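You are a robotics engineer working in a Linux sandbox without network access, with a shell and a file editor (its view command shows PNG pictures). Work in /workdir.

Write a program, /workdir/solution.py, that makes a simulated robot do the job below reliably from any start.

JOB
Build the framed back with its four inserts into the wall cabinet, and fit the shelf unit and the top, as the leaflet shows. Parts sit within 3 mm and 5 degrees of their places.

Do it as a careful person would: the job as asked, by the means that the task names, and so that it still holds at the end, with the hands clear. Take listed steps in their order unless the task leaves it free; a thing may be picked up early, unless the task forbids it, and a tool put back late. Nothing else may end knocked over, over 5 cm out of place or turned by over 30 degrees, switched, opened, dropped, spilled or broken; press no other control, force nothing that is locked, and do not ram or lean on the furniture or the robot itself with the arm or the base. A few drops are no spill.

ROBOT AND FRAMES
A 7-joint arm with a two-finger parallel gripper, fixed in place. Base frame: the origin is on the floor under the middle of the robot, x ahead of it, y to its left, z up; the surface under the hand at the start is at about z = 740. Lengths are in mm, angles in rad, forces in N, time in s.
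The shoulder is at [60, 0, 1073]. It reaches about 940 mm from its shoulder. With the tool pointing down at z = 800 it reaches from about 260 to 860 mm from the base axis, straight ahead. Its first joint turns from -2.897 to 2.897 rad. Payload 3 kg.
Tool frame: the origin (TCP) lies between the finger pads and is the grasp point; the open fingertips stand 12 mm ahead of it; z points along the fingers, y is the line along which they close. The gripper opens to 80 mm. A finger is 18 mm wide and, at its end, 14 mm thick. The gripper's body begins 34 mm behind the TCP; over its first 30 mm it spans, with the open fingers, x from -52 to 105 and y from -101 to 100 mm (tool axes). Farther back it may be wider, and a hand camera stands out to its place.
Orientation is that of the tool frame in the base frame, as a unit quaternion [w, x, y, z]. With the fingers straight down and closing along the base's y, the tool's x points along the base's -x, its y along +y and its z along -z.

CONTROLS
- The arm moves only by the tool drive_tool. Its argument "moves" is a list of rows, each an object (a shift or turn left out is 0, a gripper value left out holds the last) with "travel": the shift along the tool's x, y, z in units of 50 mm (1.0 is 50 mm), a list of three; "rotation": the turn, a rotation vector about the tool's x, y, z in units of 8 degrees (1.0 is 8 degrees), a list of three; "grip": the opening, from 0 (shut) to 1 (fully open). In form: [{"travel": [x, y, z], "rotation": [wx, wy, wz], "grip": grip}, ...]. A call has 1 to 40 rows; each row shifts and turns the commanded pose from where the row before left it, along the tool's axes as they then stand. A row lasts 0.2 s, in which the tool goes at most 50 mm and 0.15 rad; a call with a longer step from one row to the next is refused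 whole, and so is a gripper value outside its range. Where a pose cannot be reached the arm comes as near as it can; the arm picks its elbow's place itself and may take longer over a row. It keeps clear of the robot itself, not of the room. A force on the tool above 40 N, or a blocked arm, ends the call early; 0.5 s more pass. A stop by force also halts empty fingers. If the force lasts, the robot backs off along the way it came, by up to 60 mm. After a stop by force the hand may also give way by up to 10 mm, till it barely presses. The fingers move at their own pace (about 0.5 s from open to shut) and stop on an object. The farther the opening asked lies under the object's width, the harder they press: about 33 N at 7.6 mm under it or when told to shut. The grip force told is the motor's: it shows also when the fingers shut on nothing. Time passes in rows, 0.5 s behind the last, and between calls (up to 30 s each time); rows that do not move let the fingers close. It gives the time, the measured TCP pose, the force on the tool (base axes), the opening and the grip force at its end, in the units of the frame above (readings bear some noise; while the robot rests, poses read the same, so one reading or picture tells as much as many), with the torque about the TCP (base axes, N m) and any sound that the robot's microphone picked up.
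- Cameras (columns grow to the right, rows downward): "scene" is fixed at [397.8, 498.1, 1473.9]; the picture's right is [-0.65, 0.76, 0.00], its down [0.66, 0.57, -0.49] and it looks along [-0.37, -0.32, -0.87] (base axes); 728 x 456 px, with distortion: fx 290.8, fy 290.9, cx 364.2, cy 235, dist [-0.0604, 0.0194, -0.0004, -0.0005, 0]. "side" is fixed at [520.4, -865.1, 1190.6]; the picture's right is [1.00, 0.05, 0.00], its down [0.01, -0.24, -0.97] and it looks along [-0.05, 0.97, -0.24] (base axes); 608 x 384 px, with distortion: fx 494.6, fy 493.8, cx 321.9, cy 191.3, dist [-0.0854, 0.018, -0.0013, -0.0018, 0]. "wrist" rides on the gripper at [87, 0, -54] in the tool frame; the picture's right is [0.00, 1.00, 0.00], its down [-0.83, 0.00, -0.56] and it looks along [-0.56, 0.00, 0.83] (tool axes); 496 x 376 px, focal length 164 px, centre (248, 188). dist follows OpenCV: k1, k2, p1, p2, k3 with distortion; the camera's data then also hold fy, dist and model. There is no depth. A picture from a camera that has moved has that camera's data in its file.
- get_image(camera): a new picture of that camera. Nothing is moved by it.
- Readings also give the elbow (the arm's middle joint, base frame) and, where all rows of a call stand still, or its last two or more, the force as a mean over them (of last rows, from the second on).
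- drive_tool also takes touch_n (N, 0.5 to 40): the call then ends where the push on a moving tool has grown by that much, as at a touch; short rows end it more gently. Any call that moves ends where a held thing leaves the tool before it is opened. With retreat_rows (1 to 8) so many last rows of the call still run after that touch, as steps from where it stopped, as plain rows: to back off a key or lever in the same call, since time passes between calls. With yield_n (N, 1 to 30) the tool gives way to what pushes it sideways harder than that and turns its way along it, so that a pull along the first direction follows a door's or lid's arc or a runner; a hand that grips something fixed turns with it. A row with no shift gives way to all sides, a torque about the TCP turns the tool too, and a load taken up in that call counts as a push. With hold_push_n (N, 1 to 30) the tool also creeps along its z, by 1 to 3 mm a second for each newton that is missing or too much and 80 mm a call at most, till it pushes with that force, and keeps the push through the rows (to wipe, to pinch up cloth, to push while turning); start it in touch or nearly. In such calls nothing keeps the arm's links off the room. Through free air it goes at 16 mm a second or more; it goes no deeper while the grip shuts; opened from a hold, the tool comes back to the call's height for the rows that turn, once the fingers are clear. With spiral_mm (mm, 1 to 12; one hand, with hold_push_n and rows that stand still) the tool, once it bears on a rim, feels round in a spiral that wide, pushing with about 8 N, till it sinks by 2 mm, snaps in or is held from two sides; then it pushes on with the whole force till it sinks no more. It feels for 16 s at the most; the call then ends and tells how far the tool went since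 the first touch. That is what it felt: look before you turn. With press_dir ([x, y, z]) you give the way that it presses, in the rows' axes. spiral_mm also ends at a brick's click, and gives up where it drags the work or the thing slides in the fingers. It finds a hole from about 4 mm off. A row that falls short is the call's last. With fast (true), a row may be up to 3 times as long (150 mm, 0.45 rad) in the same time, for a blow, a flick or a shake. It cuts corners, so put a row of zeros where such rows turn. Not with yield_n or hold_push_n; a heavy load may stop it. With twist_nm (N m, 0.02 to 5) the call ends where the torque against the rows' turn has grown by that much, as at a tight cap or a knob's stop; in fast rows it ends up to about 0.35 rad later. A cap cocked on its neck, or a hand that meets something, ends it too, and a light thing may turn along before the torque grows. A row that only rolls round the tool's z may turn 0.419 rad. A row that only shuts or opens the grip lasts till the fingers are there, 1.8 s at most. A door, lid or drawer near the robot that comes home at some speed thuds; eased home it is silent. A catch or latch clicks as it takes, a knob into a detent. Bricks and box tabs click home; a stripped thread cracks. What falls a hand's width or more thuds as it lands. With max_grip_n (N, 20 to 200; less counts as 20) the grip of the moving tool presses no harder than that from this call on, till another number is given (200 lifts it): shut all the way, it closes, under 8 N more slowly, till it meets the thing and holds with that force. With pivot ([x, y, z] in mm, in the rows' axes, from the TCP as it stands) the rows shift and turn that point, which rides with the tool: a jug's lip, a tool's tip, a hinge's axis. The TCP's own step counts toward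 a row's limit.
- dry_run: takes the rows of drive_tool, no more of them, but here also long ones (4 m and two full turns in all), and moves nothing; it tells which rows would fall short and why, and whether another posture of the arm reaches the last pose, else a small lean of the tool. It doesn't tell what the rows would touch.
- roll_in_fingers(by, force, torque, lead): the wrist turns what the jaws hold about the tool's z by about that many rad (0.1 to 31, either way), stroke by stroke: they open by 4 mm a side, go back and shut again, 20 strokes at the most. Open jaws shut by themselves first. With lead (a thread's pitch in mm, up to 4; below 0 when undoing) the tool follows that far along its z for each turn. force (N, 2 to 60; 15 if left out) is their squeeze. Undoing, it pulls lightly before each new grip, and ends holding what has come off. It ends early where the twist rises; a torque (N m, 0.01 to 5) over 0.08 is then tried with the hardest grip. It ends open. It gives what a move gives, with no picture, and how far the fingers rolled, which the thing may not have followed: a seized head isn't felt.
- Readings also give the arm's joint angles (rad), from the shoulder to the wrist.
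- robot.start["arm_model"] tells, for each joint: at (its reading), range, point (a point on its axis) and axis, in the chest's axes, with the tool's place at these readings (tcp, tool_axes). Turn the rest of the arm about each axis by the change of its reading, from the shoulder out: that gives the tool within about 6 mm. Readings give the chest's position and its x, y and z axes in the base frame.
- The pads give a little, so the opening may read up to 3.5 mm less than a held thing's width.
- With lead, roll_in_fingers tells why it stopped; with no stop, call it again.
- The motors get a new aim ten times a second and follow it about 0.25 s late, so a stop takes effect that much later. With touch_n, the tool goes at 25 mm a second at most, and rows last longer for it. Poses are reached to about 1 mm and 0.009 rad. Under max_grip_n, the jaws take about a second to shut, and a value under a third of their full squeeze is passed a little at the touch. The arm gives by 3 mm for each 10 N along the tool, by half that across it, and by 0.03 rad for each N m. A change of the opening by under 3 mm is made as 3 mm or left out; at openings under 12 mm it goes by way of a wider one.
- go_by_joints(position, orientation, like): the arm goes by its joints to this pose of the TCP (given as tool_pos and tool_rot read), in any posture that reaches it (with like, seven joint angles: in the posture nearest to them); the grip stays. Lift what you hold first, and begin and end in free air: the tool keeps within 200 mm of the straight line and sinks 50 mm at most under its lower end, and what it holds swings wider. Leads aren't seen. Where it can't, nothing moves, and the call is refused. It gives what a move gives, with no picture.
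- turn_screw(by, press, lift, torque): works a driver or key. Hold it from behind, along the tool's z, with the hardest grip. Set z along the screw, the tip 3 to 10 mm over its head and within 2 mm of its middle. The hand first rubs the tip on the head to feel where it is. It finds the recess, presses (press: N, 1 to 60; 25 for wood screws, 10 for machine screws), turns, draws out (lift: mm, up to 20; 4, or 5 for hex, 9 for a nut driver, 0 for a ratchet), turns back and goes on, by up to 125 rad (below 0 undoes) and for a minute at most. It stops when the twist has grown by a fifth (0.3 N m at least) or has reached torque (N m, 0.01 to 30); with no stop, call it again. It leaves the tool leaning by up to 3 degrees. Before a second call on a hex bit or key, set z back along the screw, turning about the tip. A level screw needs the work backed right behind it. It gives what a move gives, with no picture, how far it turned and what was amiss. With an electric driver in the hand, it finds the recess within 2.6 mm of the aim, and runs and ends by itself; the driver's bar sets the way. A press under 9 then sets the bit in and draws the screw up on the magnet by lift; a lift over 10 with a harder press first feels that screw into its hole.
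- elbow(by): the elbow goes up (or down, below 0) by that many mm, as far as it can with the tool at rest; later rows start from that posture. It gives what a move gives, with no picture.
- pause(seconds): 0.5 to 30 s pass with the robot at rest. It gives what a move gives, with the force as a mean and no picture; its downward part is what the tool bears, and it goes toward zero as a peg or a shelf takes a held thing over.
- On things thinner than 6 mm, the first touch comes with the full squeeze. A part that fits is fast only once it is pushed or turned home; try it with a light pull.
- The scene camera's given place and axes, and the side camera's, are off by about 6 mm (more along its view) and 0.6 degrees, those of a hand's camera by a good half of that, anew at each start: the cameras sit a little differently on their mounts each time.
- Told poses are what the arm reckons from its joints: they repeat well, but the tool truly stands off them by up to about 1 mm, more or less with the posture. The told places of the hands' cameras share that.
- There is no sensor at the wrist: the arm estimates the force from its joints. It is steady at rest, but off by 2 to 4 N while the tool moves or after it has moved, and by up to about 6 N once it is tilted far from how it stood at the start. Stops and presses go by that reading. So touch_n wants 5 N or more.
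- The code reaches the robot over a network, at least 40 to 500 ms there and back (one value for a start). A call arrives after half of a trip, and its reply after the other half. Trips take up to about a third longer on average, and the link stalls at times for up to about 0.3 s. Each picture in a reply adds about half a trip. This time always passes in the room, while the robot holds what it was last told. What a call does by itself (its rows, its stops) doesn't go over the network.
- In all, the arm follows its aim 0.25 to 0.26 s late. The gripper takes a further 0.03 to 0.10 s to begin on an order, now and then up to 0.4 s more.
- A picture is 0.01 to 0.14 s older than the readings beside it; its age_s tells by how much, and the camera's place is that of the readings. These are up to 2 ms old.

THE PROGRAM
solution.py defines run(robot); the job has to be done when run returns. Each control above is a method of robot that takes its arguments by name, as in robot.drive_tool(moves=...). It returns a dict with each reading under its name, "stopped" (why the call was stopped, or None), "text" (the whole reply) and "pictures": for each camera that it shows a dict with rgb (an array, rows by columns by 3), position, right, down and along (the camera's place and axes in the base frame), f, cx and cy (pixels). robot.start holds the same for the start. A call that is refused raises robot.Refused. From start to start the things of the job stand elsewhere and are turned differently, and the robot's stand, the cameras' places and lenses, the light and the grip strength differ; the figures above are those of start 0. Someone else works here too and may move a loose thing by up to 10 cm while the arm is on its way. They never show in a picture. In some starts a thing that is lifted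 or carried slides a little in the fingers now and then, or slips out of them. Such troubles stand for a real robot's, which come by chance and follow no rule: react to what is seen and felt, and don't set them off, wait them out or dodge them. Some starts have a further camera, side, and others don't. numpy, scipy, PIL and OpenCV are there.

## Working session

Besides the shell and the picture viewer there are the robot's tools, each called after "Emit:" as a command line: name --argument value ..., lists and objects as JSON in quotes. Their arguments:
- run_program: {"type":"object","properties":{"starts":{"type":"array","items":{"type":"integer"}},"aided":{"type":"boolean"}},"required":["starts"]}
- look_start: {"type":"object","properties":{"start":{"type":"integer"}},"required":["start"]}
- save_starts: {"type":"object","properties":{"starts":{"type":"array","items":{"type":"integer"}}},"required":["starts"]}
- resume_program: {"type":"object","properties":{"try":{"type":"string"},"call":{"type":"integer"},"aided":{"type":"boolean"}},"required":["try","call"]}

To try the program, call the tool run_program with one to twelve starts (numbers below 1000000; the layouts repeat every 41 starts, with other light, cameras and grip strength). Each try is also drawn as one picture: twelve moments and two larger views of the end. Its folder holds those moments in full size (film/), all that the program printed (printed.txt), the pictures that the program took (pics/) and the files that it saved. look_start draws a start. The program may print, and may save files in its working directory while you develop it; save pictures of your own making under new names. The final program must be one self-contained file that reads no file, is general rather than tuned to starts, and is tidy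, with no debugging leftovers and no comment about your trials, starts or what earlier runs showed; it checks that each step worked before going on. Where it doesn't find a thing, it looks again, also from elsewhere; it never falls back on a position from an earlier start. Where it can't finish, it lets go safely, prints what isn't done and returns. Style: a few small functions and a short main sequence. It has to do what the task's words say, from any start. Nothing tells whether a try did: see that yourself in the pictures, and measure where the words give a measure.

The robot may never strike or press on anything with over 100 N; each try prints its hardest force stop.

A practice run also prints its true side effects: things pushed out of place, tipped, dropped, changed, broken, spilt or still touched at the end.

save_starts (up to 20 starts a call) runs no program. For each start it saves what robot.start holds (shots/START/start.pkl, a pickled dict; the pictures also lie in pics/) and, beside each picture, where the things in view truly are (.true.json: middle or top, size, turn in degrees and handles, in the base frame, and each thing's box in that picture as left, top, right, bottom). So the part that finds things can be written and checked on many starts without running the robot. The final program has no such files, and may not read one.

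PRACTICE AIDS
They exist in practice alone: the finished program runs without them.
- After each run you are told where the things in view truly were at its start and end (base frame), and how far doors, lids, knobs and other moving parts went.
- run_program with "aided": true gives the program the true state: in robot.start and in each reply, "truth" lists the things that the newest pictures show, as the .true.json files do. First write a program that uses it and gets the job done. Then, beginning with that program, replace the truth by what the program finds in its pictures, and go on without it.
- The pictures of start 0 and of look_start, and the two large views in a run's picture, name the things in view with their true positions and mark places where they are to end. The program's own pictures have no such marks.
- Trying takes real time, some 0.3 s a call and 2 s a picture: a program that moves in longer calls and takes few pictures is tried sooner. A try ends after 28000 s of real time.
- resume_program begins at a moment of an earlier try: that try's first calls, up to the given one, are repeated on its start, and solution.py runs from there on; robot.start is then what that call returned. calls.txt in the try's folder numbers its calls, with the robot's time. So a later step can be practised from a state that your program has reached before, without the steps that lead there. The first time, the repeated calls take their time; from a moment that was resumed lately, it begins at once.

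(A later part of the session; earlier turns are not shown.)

```bash
cd /workdir && cat src/e_planning.py src/f_handling.py src/h_main.py
```

```text
# ---------------------------------------------------------------- planning

# Where the fingers may take a part: the thickness between them, the grip's frame, shifts along it and up from it.
GRIPS = {BOTTOM_RAIL: (12, pose(z=22), (0, 25, 50, 75, 100, 120, 136), (0, 3)),
         MID_RAIL: (12, pose(z=18), (0, 25, 50, 75, 95, 110), (0, 7)),
         TOP_RAIL: (12, pose(z=18), (0, 25, 50, 75, 100, 120, 136), (0, 7)),
         STILE: (12, pose(x=-5, z=143), (0, 7), (0, 6, 13)),
         MUNTIN: (12, pose(z=54), (0,), (0, 6)),
         INSERT: (4, pose(z=46), (0, 15, 30, 45), (0, 12)),
         SHELF: (10, pose(x=-67, z=88, rz=90), (0, 18, 32), (0, 4)),
         TOP: (12, pose(y=-46, z=28), (0, 25, 50, 75, 100), (0, 4))}
Hold = collections.namedtuple("Hold", "cost grasp width lean opening joints seat")


def ajar(width):
    """The opening at which the fingers just clear a part."""
    return max(width + 5, 13)


def standing_grasps(shape):
    width, frame, shifts, rises = GRIPS[shape]
    for x, z, turn, tilt in itertools.product({*shifts, *np.negative(shifts)}, rises, (0, 180), (0, -12, 12, -24, 24, -36, -48)):
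        cost = (x / (25 if shape is TOP else 35)) ** 2 + z / 4 + abs(tilt) / 12
        yield cost, frame @ pose(x, 0, z, rz=turn) @ DOWN @ pose(ry=tilt), width


def lying_grasps(shape, turn):
    """From above, or slanting so that the hand can give the part a quarter turn; the fingertips just clear the ground."""
    body = Shape(shape.hull[0]) if shape is SHELF else shape
    for heading in range(0, 360, 90):
        frame = inv(resting(body, pose(rz=heading) @ turn))
        length, width, height = abs((body.high - body.low) @ frame[:3, :3])
        shifts = {0} | {side * (length / 2 - end) for side in (1, -1) for end in (8, 22, 45, 65) if end < length / 2}
        for x, tilt in itertools.product(shifts if width < 72 else (), (0, 20, 42, -48)):
            fingertip = 12 * np.cos(np.radians(tilt)) + 9 * np.sin(np.radians(abs(tilt)))
            z = max(height - 18, fingertip + height / 5)
            yield abs(x) / 40 + abs(tilt) / 20 - 5, frame @ pose(x, 0, z) @ DOWN @ pose(ry=tilt), width


@functools.cache
def grasps(shape, way):
    """Costs, tool poses in its frame and widths for taking a part that lies in one of the ways; the best first."""
    found = lying_grasps(shape, LIES[way]) if way else standing_grasps(shape)
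    return sorted(((cost, grasp, width) for cost, grasp, width in found
                   if gap(Thing(hand(round(ajar(width))), grasp), Thing(shape, np.eye(4))) > 2), key=lambda f: f[0])


def reach(tool, height, opening, scene, limit=np.inf):
    """Cost and posture for coming straight down to a pose from a height; no posture where the cost is over the limit."""
    def tightness(room):
        return max(0, 12 - room) / 3 + max(0, 3 - room) * 3 if room > 0 else np.inf

    base = tightness(hand_room(tool, opening, scene))
    best = (limit - base, None)
    for extra, joints in enumerate(postures(tool) if best[0] > 0 else ()):
        way = [joints]
        while len(way) < 3 and way[-1] is not None:
            way.append(solve(raised(tool, height * len(way) / 2), way[-1]))
        if way[-1] is not None:
            margin = np.minimum(way - JOINT_LOW, JOINT_HIGH - way).min()
            cost = extra + tightness(arm_room(joints, scene) - 3) + max(0, 0.2 - margin) * 20
            best = min(best, (cost, way[-1]), key=lambda b: b[0])
        if best[0] <= extra + 1:
            break
    return (np.inf, None) if best[1] is None else (base + best[0], best[1])


def descent(tool, height, arm, scene):
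    """A posture from which the arm can come straight down to a pose."""
    for things in (scene, []):
        if (joints := reach(tool, height, arm.opening, things)[1]) is not None:
            return joints
    raise Trouble("the place is out of reach")


def take(part, grasp, width, scene, limit):
    """The best way to close on a part with a grasp, or None; on the bench, the hand may be offset or lean sideways."""
    loose, best = not part.carrier and not lie(part.pose), None
    for y, roll in ((0, 0), (1.5, 0), (-1.5, 0), (0, 9), (0, -9), (0, 18), (0, -18))[:7 if loose else 1]:
        lean, opening, extra = pose(y=y, rx=roll), ajar(width) + abs(roll) / 2.2, abs(y) + abs(roll) / 1.5
        if extra < limit:
            cost, joints = reach(part.pose @ grasp @ lean, 90, opening, scene, limit - extra)
            if joints is not None:
                best, limit = Hold(cost + extra, grasp, width, lean, opening, joints, None), cost + extra
    return best


def on_bench(part, scene):
    """Whether at least the middle half of a part is over the bench."""
    points = apply(inv(first(FURNITURE, scene).pose) @ part.pose, (part.shape.points + part.shape.middle) / 2)
    return ((BENCH_TOP.low - 20 < points) & (points < BENCH_TOP.high + 10))[:, :2].all()


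def spots(part, turn, scene):
    """Free places on the bench for a part that is turned so, the nearest first."""
    heading = (part.pose @ inv(LIES[lie(part.pose)]))[:, 0]
    here = pose(*part.middle[:2], BENCH, rz=np.degrees(np.arctan2(heading[1], heading[0])))
    room = 12 if lie(part.pose) else min(8, *(gap(part, thing) - 1 for thing in scene))
    steps = (0, 35, -35, 70, -70, 110, -110, 160, -160, 220, -220, 300, -300)
    for x, y, yaw in sorted(itertools.product(steps, steps, (0, 25, -25, 60, -60, 90)), key=lambda m: norm(np.multiply(m, (1, 1, 2)))):
        spot = Thing(part.shape, here @ pose(x, y, rz=yaw) @ resting(part.shape, turn))
        if on_bench(spot, scene) and all(gap(spot, thing, 13) > room for thing in scene):
            yield spot


def vacant(seats, scene):
    return [seat for seat in seats if all(norm(t.middle - seat.middle) > 35 for t in riders(seat.carrier, scene))]


def stands(part, scene):
    """Seats in a rack or on the bench in which a quarter turn stands a fallen part upright, or at least on end."""
    shape, way = part.shape, lie(part.pose)
    on_end = way == 1 or (way > 3 and shape not in POSTS)
    turns = LIES[2:4] if on_end else LIES[:1 + (shape in REVERSIBLE)]
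    if shape in FLAT or (shape is MID_RAIL and on_end):
        rack = first(POST_RACK if shape in POSTS else INSERT_RACK, scene)
        sockets = [Thing(kind, place, rack) for kind, place in CONTENTS[rack.shape] if kind in (shape, INSERT)]
        return [Thing(shape, raised(socket.place, 6 * (shape is MID_RAIL)) @ resting(shape, turn), rack)
                for socket in vacant(sockets, scene) for turn in turns]
    return [spot for turn in turns for spot in itertools.islice(spots(part, turn, scene), 0, 40, 5)]


def choose_hold(part, seats, scene, limit):
    """The hold that best suits both where a part is and one of its seats, or None; a fallen part's seats are its stands."""
    best, turns = None, (0, 180)[:1 + (part.shape in SYMMETRIC)]
    drop = 3 * (part.shape is STILE and limit > 15)         # at a pinch, a stile falls the last bit by itself
    seats = [Thing(seat.shape, seat.place @ pose(rz=turn), seat.carrier)
             for seat in (stands(part, scene) if lie(part.pose) else seats) for turn in turns]
    for cost, grasp, width in grasps(part.shape, lie(part.pose)):
        goals = [(seat, goal) for seat in seats if (goal := raised(seat.pose @ grasp, drop))[2, 2] < -0.6]
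        hold = cost < limit and goals and take(part, grasp, width, scene, limit - cost)
        for seat, goal in goals if hold else ():
            blind = seat.carrier and ((seat.place @ grasp)[0, 0] * seat.place[0, 3] > 20 or goal[2, 0] > 0.6)
            total = cost + hold.cost + 8 * bool(blind) + 6 * bool(hold.lean[1, 2])
            height = 225 - seat.place[2, 3] if seat.carrier is scene[0] else 70
            if total < limit and (total := total + reach(goal, height, ajar(width), scene, limit - total)[0]) < limit:
                best, limit = hold._replace(cost=total, seat=seat), total
    return best


def free_way(tools, joints, opening, scene):
    """Whether arm and hand have room as the tool goes on from a posture through some poses."""
    for tool in tools:
        joints = solve(tool, joints)
        if joints is None or arm_room(joints, scene) < 5 or hand_room(tool, opening, scene) < 1:
            return False
    return True


def passable(part, hold, spot, height, scene):
    """Whether a held part can go to a spot and be let go there: straight at a height over the bench, or else by the joints."""
    start, goal = part.pose @ hold.grasp @ hold.lean, spot.pose @ hold.grasp
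    if height is None:
        return reach(goal, 90, hold.opening, scene, 15)[1] is not None
    room = min(5, *(gap(part, thing) - 1 for thing in scene))
    tools = between(raised(start, height), raised(goal, height), 15, 6) + [goal, raised(goal, 80)]
    return free_way(tools, hold.joints, hold.opening, scene) and all(
        gap(Thing(part.shape, tool @ inv(hold.grasp)), thing, 6) >= room for tool in tools for thing in scene)


def choose_shift(part, seats, scene, later):
    """How to shift a part, or one beside it, such that it can be taken to its seat in a later scene; or None."""
    later = without(part, later)
    for thing in [part] + [t for t in later if t.shape in GRIPS and not t.carrier and gap(part, t) < 25]:
        way, others = lie(thing.pose), without(thing, scene)
        holds = holds_on(thing, others)
        for spot in spots(thing, LIES[way], others) if holds else ():
            moved, rest = (spot, later) if thing is part else (part, without(thing, later) + [spot])
            for height, hold in itertools.product((0.5, 50, 130, None), holds[:12]) if choose_hold(moved, seats, rest, 12) else ():
                balanced = thing.shape is not TOP or abs(hold.grasp[0, 3]) < 60
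                if (height == 0.5 or balanced) and passable(thing, hold, spot, height, others):
                    return thing, hold, spot, height
    return None


def holds_on(part, scene):
    """All the ways to close on a part where it is, the best first."""
    holds = [hold._replace(cost=hold.cost + cost / 4) for cost, grasp, width in grasps(part.shape, lie(part.pose))
             if (hold := take(part, grasp, width, scene, 28))]
    return sorted(holds, key=lambda hold: hold.cost)


def freedom(part, scene):
    """How well the hand can get at a part."""
    hardship = min([hold.cost for hold in holds_on(part, scene)], default=50)
    return 200 + min(gap(part, thing, 40) for thing in scene) - max(700, norm((part.middle - SHOULDER)[:2])) / 8 - hardship


def choose_stroke(part, scene):
    """A posture from which the shut fingers can press on a part, where, and the stroke that takes it farthest into the open."""
    points, best = apply(part.pose, part.shape.points), (0, None)
    rooms = [min(gap(part, thing), 2) - 2.5 for thing in scene]
    length = part.pose[:3, np.argmax(part.shape.high - part.shape.low)] * part.shape.radius
    direction = np.degrees(np.arctan2(length[1], length[0]))
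    for angle, far in itertools.product(range(0, 360, 15), (75, 35)):
        stroke = pose(rz=direction + angle)[:3, 0] * far
        way = [Thing(part.shape, pose(*stroke * share) @ part.pose) for share in (0.1, 0.25, 0.5, 0.75, 1)]
        if not on_bench(way[-1], scene) or any(gap(moved, thing, 2) < room for moved in way for thing, room in zip(scene, rooms)):
            continue
        gain = freedom(way[-1], scene)
        for share, heading in itertools.product((0, 0.35, -0.35, 0.7, -0.7, 0.92, -0.92), range(0, 360, 45)):
            point = part.middle + share * length
            top = points[norm((points - point)[:, :2], axis=1) < 38, 2].max()
            start, merit = pose(*point[:2], top + 12, rz=direction + heading) @ DOWN, gain - 20 * abs(share)
            if merit > best[0] and (joints := reach(start, 60, 0, scene, 12)[1]) is not None:
                if free_way(between(start, pose(*stroke - (0, 0, 5)) @ start, 15, 6), joints, 0, scene):
                    best = merit, (joints, start, stroke)
    return best[1]


def choose_part(shape, seats, scene):
    """The loose part of a shape to go next and its hold, if it has a good one: a fallen one, or else the farthest."""
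    parts = [t for t in scene if t.shape is shape and t.carrier is not scene[0]]
    parts.sort(key=lambda t: (not lie(t.pose), -norm(t.middle - SHOULDER)))
    for limit, part in itertools.product((15, 28) if shape in FLAT else (15,), parts):
        if hold := choose_hold(part, seats, without(part, scene), limit):
            return part, hold
    return parts[0], None


def overhead(joints, height):
    """The posture with the tool turned about the same way, but at a height and well within reach."""
    tool = link_poses(joints)[-1]
    radius = np.clip(norm((tool[:3, 3] - SHOULDER)[:2]), 380, 540)
    tool[:3, 3] = viewpoint(bearing(tool[:3, 3]), radius, height)[:3, 3]
    return next((q for turn in (0, 25, -25, 50, -50) if (q := solve(tool @ pose(rz=turn), joints)) is not None), joints)


def room_along(arm, postures, scene):
    """How near arm, hand and load come to anything while they swing through some postures."""
    steps = [q for a, b in zip(postures, postures[1:]) for q in np.linspace(a, b, int(abs(b - a).max() / 0.06) + 1)]
    return min(min(arm_room(q, scene), hand_room(link_poses(q)[-1], arm.opening, scene, arm.load)) for q in steps)


def in_the_open(arm, joints, height, scene):
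    """The posture raised straight up till it has room all round and is at least so high, as far as the arm reaches."""
    while link_poses(joints)[-1][2, 3] < BENCH + height or room_along(arm, [joints] * 2, scene) < 30:
        if (higher := solve(raised(link_poses(joints)[-1], 20), joints)) is None:
            break
        joints = higher
    return joints


def travel(arm, goal, scene):
    """Go to a posture: straight up out of a narrow place, by the joints through free air, and straight down."""
    room, route = 5, None
    for low, high in ((0, 460), (300, 460), (480, 560)):
        start, end = (in_the_open(arm, joints, low, scene) for joints in (arm.joints, goal))
        for stops in ([], [end], [start], [start, end]):
            way = [start, *(overhead(stop, high) for stop in stops), end]
            if room < 26 and (here := room_along(arm, way, scene)) > room:
                room, route = here, way
    print("   travel", round(room), route and len(route), route and [round((link_poses(a)[-1] - link_poses(b)[-1])[2, 3]) for a, b in ((route[0], arm.joints), (route[-1], goal))])
    if not route or (route[0] is not arm.joints and arm.slide(link_poses(route[0])[-1], step=20)):
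        raise Unreachable("the arm finds no free way")
    for joints in route[1:]:
        arm.swing(joints)
    if route[-1] is not goal and arm.slide(link_poses(goal)[-1], step=20, touch_n=15):
        raise Unreachable("the hand meets something on its way down")


# ---------------------------------------------------------------- picking up

def steer(arm, target, **options):
    """Bring the load, or else the tool, to a pose, making good what the moves before missed by."""
    held = arm.load.place if arm.load else np.eye(4)
    tool = pose(*arm.lag) @ target @ inv(held)
    stopped = arm.slide(tool, step=np.clip(norm((tool - arm.aim)[:3, 3]) / 4, 1.5, 6), **options)
    if not stopped:
        arm.lag = (arm.lag + 0.6 * (target - arm.pose @ held)[:3, 3]).clip(-1, 1) * (1, 1, 0)
    return stopped


def sight(part, views, scene, sigma):
    """Fit a part that waits. One in a rack is seen edge-on, so the rack and its neighbours tell where it is."""
    if part.carrier:
        fit(part.carrier, views, scene, np.multiply(sigma, 0.6), carried=riders(part.carrier, scene))
        return fit(Thing(part.shape, part.pose), views, without(part, scene), (0.2, 0.5, 0.2, 0.5, 0.1, 0.3))
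    return fit(part, views, scene, sigma)


def look_at(arm, point, heading, scene):
    """A close view of a point from one side, as a list that is empty if the hand has no room there."""
    for height in (100, 170, 250):
        if (joints := reach(pose(*point, rz=heading) @ pose(-70, 0, height) @ DOWN, 0, arm.opening, scene, 3)[1]) is not None:
            with contextlib.suppress(Unreachable):
                travel(arm, joints, scene)
                return [arm.look()]
    return []


def side_view(arm, rail, scene):
    """A view across a rail, which shows both its ends."""
    across = np.degrees(np.arctan2(rail.pose[1, 0], rail.pose[0, 0])) + 90
    across += 180 * (np.cos(np.radians(across - bearing(rail.middle))) < 0)
    return look_at(arm, rail.middle, across, scene) or look_at(arm, rail.middle, across + 180, scene)


def falls(thing, views, scene, radius):
    """Guesses at where a thing is now: by its outline as it stands or lies level, and by its silhouette as it lies anyhow."""
    shape, silhouettes = thing.shape, Silhouettes(thing.shape, views, scene)
    ways = (4,) if shape in FLAT else (0, 4) if shape in RAILS else (0, 4, 5) if shape is SHELF else (0,)
    rests = [raised(resting(shape, LIES[way]), BENCH + z) for way in ways for z in (0, 14)[:1 + (shape in RAILS + FLAT)]]
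    places = [place for rest in rests for _, place in candidates(shape, rest, views, thing.middle, radius)]
    return [(silhouettes.likeness(place), place) for place in places + silhouettes.search(thing.middle, radius)]


def strayed(views, scene, least):
    """The things that are loose on the bench and not where some views should show them."""
    shown = [t for t in scene if t.shape in (CARCASS, *GRIPS) and not t.carrier and in_sight(t, views, scene)]
    scores = [fit(Thing(t.shape, t.pose), views, without(t, scene), (1.5, 1.5, 0.7, 0.15, 0.15, 0.5)) for t in shown]
    print("   watch", [(t.name, round(float(s), 2)) for t, s in zip(shown, scores)])
    return [t for t, score in zip(shown, scores) if score < least]


def relocate(arm, thing, views, radius, known, scene, least):
    """Find a thing among the known ones in some views, and measure it closely if it has fallen; returns whether it is found."""
    if sight(thing, views, known, RESTING) > 0.7:
        return True
    found = Thing(thing.shape, thing.pose)
    if not locate(found, falls(found, views, known, radius), views, known, least - 0.1):
        return False
    print("! found again", thing.name, offset(thing.pose, found.pose), found.pose[2, :3])
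    if found.pose[2, 2] < 0.999 or thing.shape in FLAT:
        headings = bearing(found.middle) + np.arange(0, 360, 90)
        views = views[-3:] + [view for heading in headings for view in look_at(arm, found.middle, heading, scene)]
        if not locate(found, [(0.6, found.pose)] + falls(found, views, known, thing.shape.radius / 2), views, known, least):
            return False
        print("! measured", thing.name, offset(thing.pose, found.pose), found.pose[2, :3])
    thing.carrier, thing.pose = None if lie(found.pose) else thing.carrier, found.pose
    return True


def find_again(arm, thing, scene):
    """Look for a thing and any that it has knocked: around the place where it was, and then from farther off."""
    azimuth, radius, views = bearing(thing.middle), min(norm((thing.middle - SHOULDER)[:2]), 660), []
    for turn, height, search, least in ((0, 320, 220, 1.15), (20, 400, 350, 1.05), (45, 400, 700, 0.95)):
        for side in (-1, 0, 1):
            for joints in itertools.islice(postures(viewpoint(azimuth - side * turn, radius, height, 70 * side)), 1):
                with contextlib.suppress(Unreachable):
                    travel(arm, joints, scene)
                    views.append(arm.look())
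                    views[-1].free &= ~views[-1].cover([arm.load] if arm.load else [], 3)
        lost = [thing] + strayed(views, without(thing, scene), 0.5)
        known = [t for t in scene if t not in lost]
        for one in sorted(lost, key=lambda t: -t.shape.radius):
            known += [one] * relocate(arm, one, views, search, known, scene, least if one is thing else 1.15)
        if thing in known:
            return
    raise Trouble(f"the {thing.name} is not found")


def seize(arm, part, hold, scene):
    """Close the fingers on a part and return True, or else find anew what was not in its place."""
    arm.grip(hold.opening)
    views = side_view(arm, part, scene) if part.shape in RAILS and not part.carrier else []
    travel(arm, hold.joints, scene)
    arm.lag[:] = 0
    views.append(arm.look())
    before = part.pose  # dev
    score, lost = sight(part, views, scene, RESTING), strayed(views[-1:], scene, 0.3)
    print("   far fit %.2f" % score, offset(before, part.pose))
    if score > 0.5 and not lost and not arm.slide(raised(part.pose @ hold.grasp @ hold.lean, 40), step=10, touch_n=15):
        views.append(arm.look())
        before = part.pose  # dev
        sight(part, views, scene, (1, 1, 0.7, 0.15, 0.15, 0.5))
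        score = fit(Thing(part.shape, part.pose), views[-1:], without(part, scene), (0.3, 0.5, 0.3, 0.3, 0.1, 0.3))
        print("   near fit %.2f" % score, offset(before, part.pose))
        if score > 0.3 and not steer(arm, part.pose @ hold.grasp @ hold.lean, touch_n=15):
            arm.grip(0)
            missed = offset(part.pose @ hold.grasp @ hold.lean, arm.pose)
            print("   gripped", arm.opening, missed)
            if -2.5 < arm.opening - hold.width < 2.5 + 12 * abs(hold.lean[1, 2]):
                arm.load, arm.home = part, Thing(part.shape, part.place, part.carrier)
                part.place, part.carrier = inv(hold.grasp @ pose(missed[0], 0, missed[2], ry=missed[4])), arm
                scene.remove(part)
                return True
            arm.grip(hold.opening)
    arm.slide(link_poses(hold.joints)[-1])
    for thing in lost or [part]:
        find_again(arm, thing, scene)
    return False


def release(arm, seat, scene):
    """Open the fingers and draw them off upward till they are above the load, which stays in a seat."""
    part, arm.load = arm.load, None
    arm.grip(ajar(arm.opening))
    part.place, part.carrier = seat.place, seat.carrier
    scene.append(part)
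    arm.slide(raised(arm.pose, 30), step=10)
    arm.slide(raised(arm.aim, max(50, apply(part.pose, part.shape.points)[:, 2].max() + 25 - arm.aim[2, 3])))


def shift(arm, plan, scene):
    """Drag or carry a part to another spot on the bench; returns whether the hand got hold of it."""
    part, hold, spot, height = plan
    print("   shift", part.name, round(hold.cost, 1), offset(DOWN, hold.grasp), offset(np.eye(4), hold.lean), offset(part.pose, spot.pose), height)
    if not seize(arm, part, hold, scene):
        return False
    goal = raised(spot.pose, np.clip(part.middle[2] - spot.middle[2], -1, 1)) @ inv(part.place)
    arm.slide(raised(arm.aim, height or 90), step=10)
    if height:
        arm.slide(raised(goal, height), raised(goal, -1 * (height > 1)), step=6, touch_n=12)
    else:
        insert(arm, spot, scene)
    release(arm, Thing(part.shape, part.pose), scene)
    return True


def rake(arm, part, scene):
    """Draw a part that the fingers cannot get round into the open, by pressing on it."""
    before = part.pose
    find_again(arm, part, scene)
    if norm(offset(before, part.pose)) > 8:
        return
    if not (plan := choose_stroke(part, without(part, scene))):
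        raise Trouble(f"the hand cannot get at the {part.name}")
    joints, start, stroke = plan
    print("! rake", part.name, start[:3, 3], stroke)
    arm.grip(0)
    travel(arm, joints, scene)
    arm.slide(raised(start, 3), step=10, touch_n=8)
    arm.slide(*[arm.aim] * 10, pose(*stroke) @ arm.aim, step=3, hold_push_n=8)
    arm.slide(raised(arm.aim, 80), step=20)
    part.place, part.carrier = pose(*stroke / 2) @ part.pose, None
    find_again(arm, part, scene)


def fetch(arm, shape, seats, scene):
    """Pick up a part of a shape, after shifting it if it lies badly; returns the seat that the hold suits."""
    for _ in range(6):
        part, hold = choose_part(shape, seats, scene)
        if not hold and not part.carrier and (plan := choose_shift(part, seats, scene, scene)):
            shift(arm, plan, scene)
            continue
        hold = hold or choose_hold(part, seats, without(part, scene), 28)
        if not hold:
            rake(arm, part, scene)
            continue
        print("   hold", part.name, round(hold.cost, 1), offset(DOWN, hold.grasp), offset(np.eye(4), hold.lean))
        if seize(arm, part, hold, scene):
            arm.slide(raised(arm.aim, 30), step=10, touch_n=20)
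            arm.slide(raised(arm.aim, 60))
            for thing in (part, arm.home, hold.seat) if lie(hold.seat.pose) == 1 else ():
                thing.place = thing.place @ resting(shape, LIES[1])         # the same either way up
            return hold.seat
    raise Trouble(f"the {NAMES[shape]} cannot be picked up")


# ---------------------------------------------------------------- the job

def open_seats(shape, places, scene):
    return vacant([Thing(shape, place, scene[0]) for place in places], scene)


def make_room(arm, steps, scene):
    """Shift in good time the parts that the hand could not get at later."""
    later = list(scene)
    for seat in [seat for shape, places in steps for seat in open_seats(shape, places, scene)]:
        for _ in range(3):
            part, hold = choose_part(seat.shape, [seat], later)
            plan = not hold and not part.carrier and choose_shift(part, [seat], scene, later)
            try:
                if not plan or shift(arm, plan, scene):
                    break
            except Dropped:
                recover(arm, scene)
        later = without(part, later) + [seat]


def build(arm, steps, scene):
    for shape, places in steps:
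        while seats := open_seats(shape, places, scene):
            install(arm, shape, seats, scene)


def give_up(arm, scene, trouble):
    """Put down what the hand holds, lift the hand clear and tell what is left to do."""
    with contextlib.suppress(Trouble, arm.robot.Refused):
        if arm.load:
            put_back(arm, scene)
    with contextlib.suppress(Trouble, arm.robot.Refused):
        if arm.load:
            arm.slide(raised(arm.aim, BENCH - arm.load.middle[2]), step=5, touch_n=6)
            release(arm, Thing(arm.load.shape, arm.load.pose), scene)
        arm.slide(raised(arm.pose, 60), step=15)
    left = [NAMES[shape] for shape, places in FRAME + FILLING for _ in (open_seats(shape, places, scene) if scene else places)]
    print(f"Not done, as {trouble}. Still to fit: {', '.join(left) or 'nothing'}.")


def run(robot):
    arm, scene = Arm(robot), []
    try:
        survey(arm, scene)
        build(arm, FRAME, scene)
        make_room(arm, FILLING, scene)
        build(arm, FILLING, scene)
    except (Trouble, robot.Refused) as trouble:
        give_up(arm, scene, trouble)
```

```bash
cd /workdir && cat src/b_vision.py src/d_survey.py
```

```text
# ---------------------------------------------------------------- vision

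MOUNT = pose(86.6, 0, -54) @ pose(ry=-34.21) @ pose(rz=90)
FREE_ROWS = 298                     # the gripper's body hides the rows below
RESTING = (3, 3, 0.7, 0.15, 0.15, 1.5)      # how far off a guess may be, for a thing that stands on the bench
TUMBLED = (4, 4, 4, 6, 6, 3), (2, 2, 2, 3, 3, 1)      # and, in two rounds, for one that lies anyhow


class View:
    """A wrist picture, with the tool's pose and the camera's mount on it."""

    def __init__(self, picture, position, opening, mount):
        self.image = picture["rgb"].astype("f4")
        red, green = np.log(self.image[..., 0] + 25), np.log(self.image[..., 1] + 25)
        self.lightness, self.redness = (red + green) / 2, 2.5 * (red - green)
        self.f, self.centre = picture["f"], np.array([picture["cx"], picture["cy"]]) - 0.5
        axes = Rotation.from_matrix(np.transpose([picture[k] for k in ("right", "down", "along")])).as_matrix()
        self.tool = pose(*position)
        self.tool[:3, :3] = axes @ MOUNT[:3, :3].T
        self.mount = mount
        self.free = np.zeros(self.lightness.shape, bool)
        self.free[5:FREE_ROWS, 5:-5] = True
        self.free &= ~self.cover([Thing(fingers(round(opening)), self.tool)], 3)

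    def cover(self, things, margin=0):
        """The pixels in which the view shows any of some things, and those within a margin of them."""
        mask = np.zeros(self.lightness.shape, "u1")
        for thing in things:
            for box in thing.shape.hull:
                points = apply(inv(self.camera) @ thing.pose, list(itertools.product(*np.linspace(*box.T, 4).T)))
                if len(points := points[points[:, 2] > 10]):
                    cv2.fillConvexPoly(mask, cv2.convexHull(self.pixels(points).round().astype("i4")), 1)
        return cv2.dilate(mask, np.ones((2 * margin + 1,) * 2, "u1")) > 0

    @property
    def camera(self):
        return self.tool @ self.mount

    def pixels(self, points):
        return (self.centre + self.f * points[..., :2] / np.maximum(points[..., 2:], 1)).astype("f4")

    def frames(self, points):
        """Whether points, given in the camera's frame, fall within the picture and clear of the fingers."""
        u = self.pixels(points).clip(0, np.array(self.free.shape[::-1]) - 1).astype(int)
        return (points[..., 2] > 15) & self.free[u[..., 1], u[..., 0]]

    def brightness(self, grid, red=False):
        """Log brightness, or redness, at a grid of points, and a weight that tells how well each is seen."""
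        points = apply(inv(self.camera), grid)
        level = cv2.remap(self.redness if red else self.lightness, self.pixels(points), None, cv2.INTER_LINEAR)
        return level, self.frames(points) * 300 / (norm(points, axis=2) + 100)

    def unhidden(self, points, things):
        """Whether no thing stands between the camera and each point."""
        free = np.ones(len(points), bool)
        for thing in things:
            back = inv(thing.pose)
            eye = apply(back, self.camera[:3, 3])
            times = (thing.shape.boxes - eye[:, None]) / (apply(back, points[free]) - eye + 1e-9)[:, None, :, None]
            enter, leave = times.min(3).max(2), times.max(3).min(2)
            free[free] = ~((enter < leave) & (enter < 1) & (leave > 0)).any(1)
        return free


class Edges:
    """The samples of a thing's edges that a view shows, and how they move in it as the thing moves in a frame."""

    def __init__(self, view, thing, scene, frame):
        shape, to_camera = thing.shape, inv(view.camera) @ thing.pose
        points = apply(to_camera, shape.points)
        stride = 1 + int(np.median(norm(points, axis=1)) / 170)
        i = np.flatnonzero(view.frames(points))[::stride]
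        screens = [thing] + without(thing, scene)
        i = i[view.unhidden(apply(thing.pose, shape.points[i] + 0.03 * shape.outward[i]), screens)]
        self.view, self.edge, self.pixels, points = view, shape.edge[i], view.pixels(points[i]), points[i]
        along = view.pixels(points + to_camera[:3, :3].T[shape.axis[i]]) - self.pixels
        length = norm(along, axis=1) + 1e-9
        self.normal = along[:, ::-1] * (1, -1) / length[:, None]
        self.worth = np.minimum(length * stride / 1.5, 1)
        a, b = cKDTree(self.pixels).query_pairs(3, output_type="ndarray").T
        crowded = abs(((self.pixels[a] - self.pixels[b]) * self.normal[a]).sum(1)) > 0.25
        self.worth[np.r_[a[crowded], b[crowded]]] *= 0.15
        depth, to_frame = points[:, 2:], inv(frame) @ view.camera
        slope = view.f / depth * np.c_[self.normal, -(self.normal * points[:, :2] / depth).sum(1)]
        outward = shape.outward[i] @ thing.pose[:3, :3].T
        self.darker = np.sign((slope @ view.camera[:2, :3].T * outward[:, :2]).sum(1)) * (abs(outward[:, 2]) > 0.5)
        slope = slope @ to_frame[:3, :3].T
        self.jacobian = np.c_[slope, np.radians(np.cross(apply(to_frame, points), slope))]

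    def steps(self, reach):
        """Size and contrast of the picture's steps along each normal, every half pixel up to reach + 0.5.

        A level face is brighter than what lies beside it, so a step the other way counts for less.
        """
        across, profile = np.arange(-reach - 1, reach + 1.1, 0.5)[:, None] * self.normal[:, None], 0
        for side in (-1.2, 0, 1.2):
            at = ((self.pixels + side * self.normal[:, ::-1] * (1, -1))[:, None] + across).astype("f4")
            profile = profile + cv2.remap(self.view.image, at[..., 0], at[..., 1], cv2.INTER_CUBIC) / 3
        change = profile[:, 2:] - profile[:, :-2]
        size = norm(change, axis=2)
        wrong_way = change.sum(2) * self.darker[:, None] > 0
        return size, size / (norm(profile[:, 1:-1], axis=2) + 50) * np.where(wrong_way, 0.35, 1)

    def errors(self, tolerance=0.4, reach=2):
        """How far along each normal the nearest clear step lies, its weight, and how far it confirms the sample."""
        size, contrast = self.steps(reach)
        at = np.arange(-reach, reach + 0.1, 0.5)
        contrast = contrast[:, 1:-1] * (size[:, 1:-1] >= size[:, :-2]) * (size[:, 1:-1] > size[:, 2:])
        row, k = np.arange(len(size)), (contrast * np.exp(-2 * (at / reach) ** 2)).argmax(1)
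        before, peak, after = size[row, k], size[row, k + 1], size[row, k + 2]
        error = at[k] + (0.25 * (before - after) / np.minimum(before - 2 * peak + after, -1e-6)).clip(-0.5, 0.5)
        distinct = (contrast[row, k] / 0.08 - 0.25).clip(0, 1)
        variance = 0.25 ** 2 + 0.1 ** 2 * np.bincount(self.edge, self.worth * distinct)[self.edge]
        weight = self.worth * distinct ** 2 / variance / (1 + (error / tolerance) ** 2) ** 2
        return error, weight, self.worth * distinct / (1 + (error / 0.7) ** 4)


def in_sight(thing, views, scene):
    """Whether some views should show a good part of a thing's edges."""
    return sum(Edges(view, thing, scene, np.eye(4)).worth.sum() for view in views) > 60


def vote(sets, sigma):
    """The shift, of about sigma at most, that lays the most edge samples on steps in the pictures."""
    jacobian, worth = np.concatenate([e.jacobian for e in sets]), np.concatenate([e.worth for e in sets])
    reach = int(min(24, 2.5 * norm(jacobian * sigma, axis=1).max())) + 1
    table = np.concatenate([e.steps(reach)[1] for e in sets])
    table = worth[:, None] * table / (table + 0.15)
    table[:, (0, -1)] = 0
    rows, dice = np.arange(len(table))[::1 + len(table) // 500], np.random.default_rng(0)
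    best = np.zeros((1, 6))
    for spread, count in ((1, 3000), (0.3, 30), (0.1, 30), (0.04, 20)):
        tries = np.r_[best, np.repeat(best, count, 0) + spread * dice.normal(size=(len(best) * count, 6))]
        cells = (2 * (tries * sigma) @ jacobian[rows].T + 2 * reach + 1.5).astype(int).clip(0, table.shape[1] - 1)
        merit = table[rows, cells].sum(1) * (1 - 0.004 * np.square(tries).sum(1))
        best = tries[np.argsort(-merit)[:30]]
    return best[0] * sigma


def fit(thing, views, scene, sigma=RESTING, frame=None, carried=()):
    """Move a thing's model onto its edges in the views; sigma tells how far off it may be along the frame's axes.

    The edges of things that it carries may help. Returns the share of the visible edges that the pictures confirm.
    """
    start, shift, score, prior = thing.pose, np.zeros(6), 0, np.diag(1 / np.square(sigma))
    frame = pose(*thing.middle) if frame is None else frame
    for turn in range(5):
        sets = [e for view in views for t in (thing, *carried) if len((e := Edges(view, t, scene, frame)).edge)]
        if not sets:
            return 0
        if turn == 0:
            shift = vote(sets, np.array(sigma))
        else:
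            jacobian = np.concatenate([e.jacobian for e in sets])
            error, weight, confirmed = np.hstack([e.errors(1.6 / turn) for e in sets])
            shift += np.linalg.solve(prior + jacobian.T * weight @ jacobian, jacobian.T @ (weight * error) - prior @ shift)
            score = confirmed.sum() / (3 + sum(e.worth.sum() for e in sets))
        thing.pose = frame @ pose(*shift) @ inv(frame) @ start
    return score


def slipped(load, views, scene, slide, pivot, proof):
    """Place in the hand of a flat part that may have slid down or pivoted, by at most so much.

    It is seen edge-on, so only its cross edges tell. The upper ones, which no background can mimic, must give some proof.
    """
    shape, view, pads = load.shape, views[-1], pose(*inv(load.place)[:3, 3])
    i = (shape.axis == 1) & (abs(shape.points[:, 1]) < 5.2) & (shape.points[:, 0] * load.place[0, 0] > -20)
    i[i] = view.unhidden(apply(load.pose, shape.points[i] + 0.03 * shape.outward[i]), [load])
    upper = shape.points[i, 2] > shape.middle[2]
    if upper.all() or not upper.any():
        return load.place
    slips = np.array(list(itertools.product(np.arange(-slide, 0.8, 0.25), np.linspace(-pivot, pivot, min(10 * pivot, 120) + 1))))
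    places = load.place @ pads @ np.array([pose(z=z, ry=turn) for z, turn in slips]) @ inv(pads)
    points = shape.points[i] @ places[:, :3, :3].transpose(0, 2, 1) + places[:, None, :3, 3]
    u, evidence = view.pixels(apply(inv(view.mount), points)), 1
    for image in (cv2.blur(np.log(v.image + 20), (3, 1)) for v in views):
        fine = cv2.filter2D(image, -1, np.array([-1, -1, -1, 5, 6, 0, -6, -5, 1, 1, 1])[:, None] / 12)
        step = norm(cv2.remap(fine, u, None, cv2.INTER_CUBIC), axis=2)
        evidence = np.minimum(evidence, step / (step + 0.15))
    clear = view.unhidden(apply(view.tool, points).reshape(-1, 3) - (0, 0, 4), scene).reshape(points.shape[:2])
    evidence = np.where(clear & (u[..., 1] < FREE_ROWS + 8), evidence, 0.25)
    top, bottom = evidence[:, upper].mean(1), evidence[:, ~upper].mean(1)
    merit = top + bottom / 2 - abs(slips) @ (0.003, 0.008)
    best, still = merit.argmax(), (abs(slips) <= (0.5, 0.3)).all(1)
    gain = top[best] - top[still].max()
    print("   slip", slips[best], "%.2f %.2f %+.2f" % (top[best], bottom[best], gain))
    return places[best] if gain > proof else load.place


def brightness_slopes(views, corner, size, cell, height, red):
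    """Which way it grows brighter on a level plane: as the views agree, and by the darkest that any of them shows."""
    def slope(level, scale):
        level = cv2.GaussianBlur(level, (0, 0), 0.7)
        both = np.array([cv2.Sobel(level, -1, 1, 0), cv2.Sobel(level, -1, 0, 1)])
        return both / (norm(both, axis=0) + scale)

    x, y = np.meshgrid(np.arange(size) * cell, np.arange(size) * cell)
    grid = np.dstack([x + corner[0], y + corner[1], np.full(x.shape, height)])
    total, count, darkest = 0, 0.3, np.float32(6)
    for view in views:
        level, weight = view.brightness(grid, red)
        total, count = total + weight * slope(level, 0.3), count + weight
        darkest = np.where(weight > 0, np.minimum(darkest, level), darkest)
    return (total / count + slope(darkest, 1) * (count > 0.9)) / 2


def outline(shape, rest):
    """Points on the rims of the faces that look up as the shape lies, and their directions into these faces."""
    faces = shape.outward[:, :, None] * rest[:3, :3].T
    upper = faces[np.arange(len(faces)), faces[:, :, 2].argmax(1)]
    sideways = faces.sum(1) - upper
    beside = shape.points + 0.1 * sideways @ rest[:3, :3]
    above = shape.points[:, None] + np.outer(np.arange(2, 80, 4), rest[2, :3])
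    keep = np.flatnonzero((upper[:, 2] > 0.4) & (distance(beside, shape.hull) > 0.05)
                          & (distance(above, shape.hull).min(1) > 0))
    edges = [keep[shape.edge[keep] == edge] for edge in np.unique(shape.edge[keep])]
    keep = np.concatenate([e[np.linspace(0, len(e) - 1, int(1.5 * len(e) ** 0.5) + 1).astype(int)] for e in edges])
    return apply(rest, shape.points[keep]), -sideways[keep, :2] / norm(sideways[keep, :2], axis=1, keepdims=True)


def candidates(shape, rest, views, centre, radius):
    """Likely poses of a shape that lies as in rest, but shifted and turned: where its outline fits the views."""
    rest = pose(*-apply(rest, shape.middle)[:2]) @ rest
    points, inward = outline(shape, rest)
    cell = 5.0 if shape.radius > 220 else 3.0
    margin, size = int(shape.radius / cell) + 2, int(2 * radius / cell) + 1
    corner = np.asarray(centre[:2]) - radius
    heights, level = np.unique(2 * (points[:, 2] / 2).round(), return_inverse=True)
    slopes = [brightness_slopes(views, corner - margin * cell, size + 2 * margin, cell, h, shape in CHERRY) for h in heights]
    best, best_yaw = np.zeros((2, size, size), "i2")
    for yaw in range(0, 360, 2):
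        turn = pose(rz=yaw)[:2, :2].T
        spots = (points[:, :2] @ turn / cell).round().astype(int) + margin
        maps, total = {}, np.zeros_like(best)
        for (x, y), k, way in zip(spots, level, inward @ turn):
            key = (k, *way.round(2))
            if key not in maps:
                maps[key] = (100 * np.tensordot(way, slopes[k], 1)).astype("i2")
            total += maps[key][y:y + size, x:x + size]
        best_yaw[total > best] = yaw
        best = np.maximum(best, total)
    for _ in range(7):
        _, peak, _, (x, y) = cv2.minMaxLoc(best)
        place = pose(*corner + cell * np.array([x, y]), rz=best_yaw[y, x])
        footprint = cv2.convexHull(((apply(place, points)[:, :2] - corner) / cell).round().astype("i4"))
        cv2.polylines(cv2.fillConvexPoly(best, footprint, 0), [footprint], True, 0, 3)
        yield peak / 100 / len(points), place @ rest


def traces(view, shape, scene):
    """For each pixel: 1 where it has a shape's colour, 0 where something else explains that, and down to -1 where it has not."""
    bench = view.cover([Thing(BENCH_TOP, first(FURNITURE, scene).pose)])
    level, middle, spread = (view.redness, 0.58, 0.12) if shape in CHERRY else (view.redness + view.lightness, 0.5, 0.25)
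    colour = ((level - np.median(level[bench & view.free & ~view.cover(scene, 3)]) - middle) / spread).clip(-1, 1)
    alike = [thing for thing in scene if shape not in CHERRY or thing.shape in (*CHERRY, FURNITURE, LEAFLET)]
    weight = np.where(colour > 0, bench & ~view.cover(alike, 2), np.where(view.cover(scene), 0.3, 1))
    return (colour * weight * view.free).astype("f4")


class Silhouettes:
    """How well the silhouette of a shape covers its traces in some views, whichever way it lies."""

    def __init__(self, shape, views, scene):
        self.shape, self.dice = shape, np.random.default_rng(0)
        self.tables = [(view, traces(view, shape, scene)) for view in views]
        points = self.dice.uniform(shape.low - 0.5, shape.high + 0.5, (40000, 3))
        points = points[abs(distance(points, shape.hull)) < 0.5][:300]
        self.normals = 100 * (distance(points[:, None] + 0.01 * np.eye(3), shape.hull) - distance(points, shape.hull)[:, None])
        self.points = points - shape.middle

    def overlap(self, middles, turns, unknown=0):
        """The traces that the shape covers in each of many poses, and the whole area that it covers."""
        covered = area = 0
        for view, table in self.tables:
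            at, axes = apply(inv(view.camera), middles), view.camera[:3, :3].T @ turns
            facing = (-(at / norm(at, axis=1, keepdims=True))[:, None] @ axes)[:, 0] @ self.normals.T
            found = cv2.remap(table, view.pixels(self.points @ axes.transpose(0, 2, 1) + at[:, None]), None, cv2.INTER_LINEAR)
            covered += (np.where(found, found, unknown) * facing.clip(0)).sum(1)
            area += facing.clip(0).sum(1)
        return covered, area

    def likeness(self, place):
        return 0.1 + 0.7 * np.divide(*self.overlap(apply(place, [self.shape.middle]), place[None, :3, :3], 0.3))[0]

    def search(self, centre, radius):
        """The poses near a point that cover the most, found by climbing from many random ones."""
        middles = self.dice.uniform((-radius, -radius, 0), (radius, radius, 90), (200, 300, 3)) + (*centre[:2], BENCH)
        hits = sum(cv2.remap(table, view.pixels(apply(inv(view.camera), middles)), None, 0) for view, table in self.tables)
        middles = middles.reshape(-1, 3)[np.argsort(-hits.ravel())[:2000], None]
        turns = Rotation.random(2000, self.dice).as_matrix()[:, None]
        arms = np.sqrt(np.square(self.points).sum(1).mean() - np.square(self.points).mean(0))
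        for count, step in zip(np.geomspace(200, 10, 24).astype(int), np.geomspace(9, 0.7, 24)):
            middles[..., 2] = np.maximum(middles[..., 2], BENCH - (turns[:, :, 2] @ self.points.T).min(2))
            merit = self.overlap(middles.reshape(-1, 3), turns.reshape(-1, 3, 3))[0].reshape(len(middles), -1)
            chains = np.argsort(-merit.max(1))[:count]
            middles, turns = middles[chains, merit[chains].argmax(1), None], turns[chains, merit[chains].argmax(1), None]
            moves = step * self.dice.normal(size=(count, 14, 6)) * self.dice.uniform(size=(count, 14, 1)) * (np.arange(14) > 0)[:, None]
            middles = middles + moves[..., :3]
            turns = turns @ Rotation.from_rotvec(moves[..., 3:].reshape(-1, 3) / arms).as_matrix().reshape(count, 14, 3, 3)
        return [pose(*middle, *Rotation.from_matrix(turn).as_rotvec(degrees=True)) @ pose(*-self.shape.middle)
                for middle, turn in zip(middles[:, 0], turns[:, 0])]


# ---------------------------------------------------------------- survey

def viewpoint(azimuth, radius, height, heading=0, pitch=0, roll=0):
    """Tool pose in polar coordinates about the shoulder; with heading 0 the camera looks outward."""
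    return (pose(*SHOULDER[:2], BENCH + height, rz=np.clip(azimuth, -95, 95)) @ pose(x=radius, rz=heading)
            @ pose(ry=pitch) @ pose(rx=roll) @ DOWN)


def look_from(arm, tools):
    views = []
    for tool in tools:
        for joints in itertools.islice(postures(tool), 1):
            with contextlib.suppress(Unreachable):
                arm.swing(joints)
                views.append(arm.look())
    return views


def calibrate(arm, carcass, views):
    """Find how the camera sits on the hand, such that all views agree on the carcass; returns whether enough show it."""
    for sigma in ((5, 5, 4, 0.4, 0.4, 0.6), (1.5, 1.5, 1.5, 0.2, 0.2, 0.2), (0.5, 0.5, 0.5, 0.1, 0.1, 0.1)):
        seen = []
        for view in views:
            twin = Thing(CARCASS, carcass.pose)
            if fit(twin, [view], [], sigma) > 0.45:
                edges = Edges(view, twin, [], twin.pose)
                seen.append((view.tool, inv(view.camera) @ twin.pose, edges.jacobian, *edges.errors()[:2]))
        if len(seen) < 4:
            return False

        def disagreement(x):
            mount, place = MOUNT @ pose(*x[:6]), carcass.pose @ pose(*x[6:])
            misses = [np.sqrt(weight) * (jacobian @ offset(tool @ mount @ relative, place) - error)
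                      for tool, relative, jacobian, error, weight in seen]
            return np.r_[*misses, x[:6] / (4, 4, 4, 0.4, 0.4, 0.4), (place[2, 3] - BENCH) / 2]

        x = least_squares(disagreement, np.zeros(12), loss="soft_l1", f_scale=0.4).x
        arm.mount[:], carcass.pose = MOUNT @ pose(*x[:6]), carcass.pose @ pose(*x[6:])
    return True


def grooves_agree(thing, views, scene):
    """Whether the narrow faces of a rail or stile are darker along their middles just where its model has grooves."""
    shape, total = thing.shape, 0
    length, across = (2, 0) if shape is STILE else (0, 2)
    for rim, inward in ((shape.low, 1), (shape.high, -1)):
        grid = np.zeros((3, 41, 3)) + shape.middle
        grid[..., length] += np.linspace(-0.7, 0.7, 41) * (shape.high - shape.middle)[length]
        grid[..., 1], grid[..., across] = [[-4.3], [0], [4.3]], rim[across] - 0.05 * inward
        sign = 1 if distance(grid[1, 20], shape.boxes) > 1 else -1
        grid = apply(thing.pose, grid)
        for view in views:
            level, weight = view.brightness(grid)
            weight = weight.min(0) * view.unhidden(grid[0], [thing] + scene) * view.unhidden(grid[2], [thing] + scene)
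            total += sign * weight ** 4 @ (level[0] / 2 + level[2] / 2 - level[1] - 0.045)
    return total > 0 or (shape is MID_RAIL and lie(thing.pose) > 1)


def whole(insert, views, scene):
    """Whether a view shows the middle of an insert's face, and no dark line runs along it."""
    x, z = np.meshgrid(np.linspace(-25, 25, 11), np.linspace(19, 50, 32))
    grid, depths = apply(insert.pose, np.dstack([x, 0 * x, z])), [(0, 1)]
    for view in views:
        level, weight = view.brightness(grid)
        if view.unhidden(grid.reshape(-1, 3) + (0, 0, 5), scene).all():
            depths.append((weight.min(), np.median(np.median(level, 0) - level.min(0))))
    print("    crack", np.round(max(depths), 2))
    return max(depths)[1] < 0.15


def apart(thing, scene, slack):
    """Whether a thing keeps out of the bench and all other things, but for some slack."""
    return apply(thing.pose, thing.shape.points)[:, 2].min() > BENCH - 2 * slack and all(
        gap(thing, other, 0) > -slack and distance(apply(inv(other.pose), thing.middle), other.shape.hull) > -2.5
        and norm(thing.middle - other.middle) > 15 for other in scene)


def twins(shape, place):
    """The poses in which a shape has nearly the same outline as in this one."""
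    middle, overturned = pose(*shape.middle), place @ resting(shape, LIES[1])
    if shape in (BOTTOM_RAIL, TOP_RAIL) and lie(place):
        return place, overturned
    place = overturned if shape in REVERSIBLE and lie(place) == 1 else place
    return (place, place @ middle @ pose(rz=180) @ inv(middle))[:1 if shape in (*SYMMETRIC, LEAFLET) else 2]


def locate(thing, guesses, views, others, least=0.8):
    """Place a thing among others at the best of some guesses, each a likeness and a pose; returns whether any is good."""
    best = (least, None)
    for likeness, guess in sorted(guesses, key=lambda guess: -guess[0]):
        level = abs(guess[2, :3]).max() > 0.99999
        for twin in (Thing(thing.shape, place) for place in twins(thing.shape, guess)):
            if likeness + 0.9 > best[0] and apart(twin, others, 8):
                score = [fit(twin, views, others, sigma) for sigma in ((RESTING,) if level else TUMBLED)][-1]
                merit = likeness + score * apart(twin, others, 3.5) - 0.04 * (not level)
                if (thing.shape in (*RAILS, STILE) and not grooves_agree(twin, views, others)
                        or thing.shape is INSERT and lie(guess) > 3 and not whole(twin, views, others)):
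                    merit -= 0.5
                print("   ", thing.name, lie(guess), round(likeness, 2), round(merit, 2), twin.middle.round(), twin.pose[2, :3])
                best = max(best, (merit, twin.pose), key=lambda b: b[0])
    thing.place = best[1]
    return best[1] is not None


def filled(rack, contents):
    """A rack with its contents, as one shape."""
    return Shape([*rack.hull, *(apply(place, box.T).T.round(2) for shape, place in contents for box in shape.hull)])


CONTENTS = {POST_RACK: [(MUNTIN, pose(0, -81, 5)), (MUNTIN, pose(0, -27, 5)),
                        (STILE, pose(0, 27, 5, rz=180)), (STILE, pose(0, 81, 5))],
            INSERT_RACK: [(INSERT, pose(0, y, 3)) for y in (-75, -25, 25, 75)]}


def find_things(views, scene):
    """Add the things that the views show and the scene lacks; returns the names of needed ones that are still missing."""
    centre = apply(pose(*scene[0].middle, rz=bearing(scene[0].middle)), (150, 0, 0))
    missing = []
    for shape in (LEAFLET, TOP, SHELF, INSERT_RACK, POST_RACK, *RAILS, SCRAP):
        if first(shape, scene):
            continue
        contents = CONTENTS.get(shape, ())
        thing = Thing(filled(shape, contents) if contents else shape)
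        rest = pose(z=BENCH + 3, rx=-30) if shape is LEAFLET else pose(z=BENCH)
        if locate(thing, candidates(thing.shape, rest, views, centre, 560), views, scene, 1.1 if shape is SCRAP else 0.8):
            thing.shape = shape
            scene += [thing] + [Thing(part, place, thing) for part, place in contents]
        elif shape is not SCRAP:
            missing.append(NAMES[shape])
    return missing


def circle(arm, thing):
    """Views of a thing from all sides."""
    azimuth, radius = bearing(thing.middle), norm((thing.middle - SHOULDER)[:2])
    return look_from(arm, [viewpoint(azimuth, radius, 320, heading) for heading in (-90, 0, 90, 180)]
                     + [viewpoint(azimuth + a, min(radius + 200, 640), 400, 180, 20, 0.7 * a) for a in (22, -22)])


def find_carcass(arm, scene):
    """Find the carcass and calibrate the camera on it, which then tells its front from its back; returns the views taken."""
    azimuth, carcass, views = bearing(arm.pose[:3, 3]), Thing(CARCASS), []
    arm.slide(raised(arm.aim, max(0, BENCH + 390 - arm.pose[2, 3])))
    for turns, least in (((-36, 0, 36), 0.68), ((-70, -18, 18, 70), 0.5)):
        views += look_from(arm, [viewpoint(azimuth + a, 420, 390, -a / 2) for a in turns])
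        guesses = candidates(CARCASS, pose(z=BENCH), views, viewpoint(azimuth, 480, 0)[:2, 3], 550)
        if locate(carcass, guesses, views, scene, least):
            views += circle(arm, carcass)
            if calibrate(arm, carcass, views) and locate(carcass, [(0.3, carcass.pose)], views, scene):
                calibrate(arm, carcass, views)
                scene.append(carcass)
                return views
            arm.mount[:] = MOUNT
    raise Trouble("the carcass is not found")


def survey(arm, scene):
    """Fill the scene with all things on the bench; the carcass leads the list."""
    views = find_carcass(arm, scene)
    for turns in ((), (-30, 30), (15, -15)):
        azimuths = bearing(scene[0].middle) + np.array(turns)
        views += look_from(arm, [viewpoint(a, 600, 390, heading) for a in azimuths for heading in (-80, 0, 80)])
        missing = find_things(views, scene)
        if not missing:
            scene.append(Thing(FURNITURE, first(POST_RACK, scene).pose))
            return
    raise Trouble("not found: " + ", ".join(missing))
```

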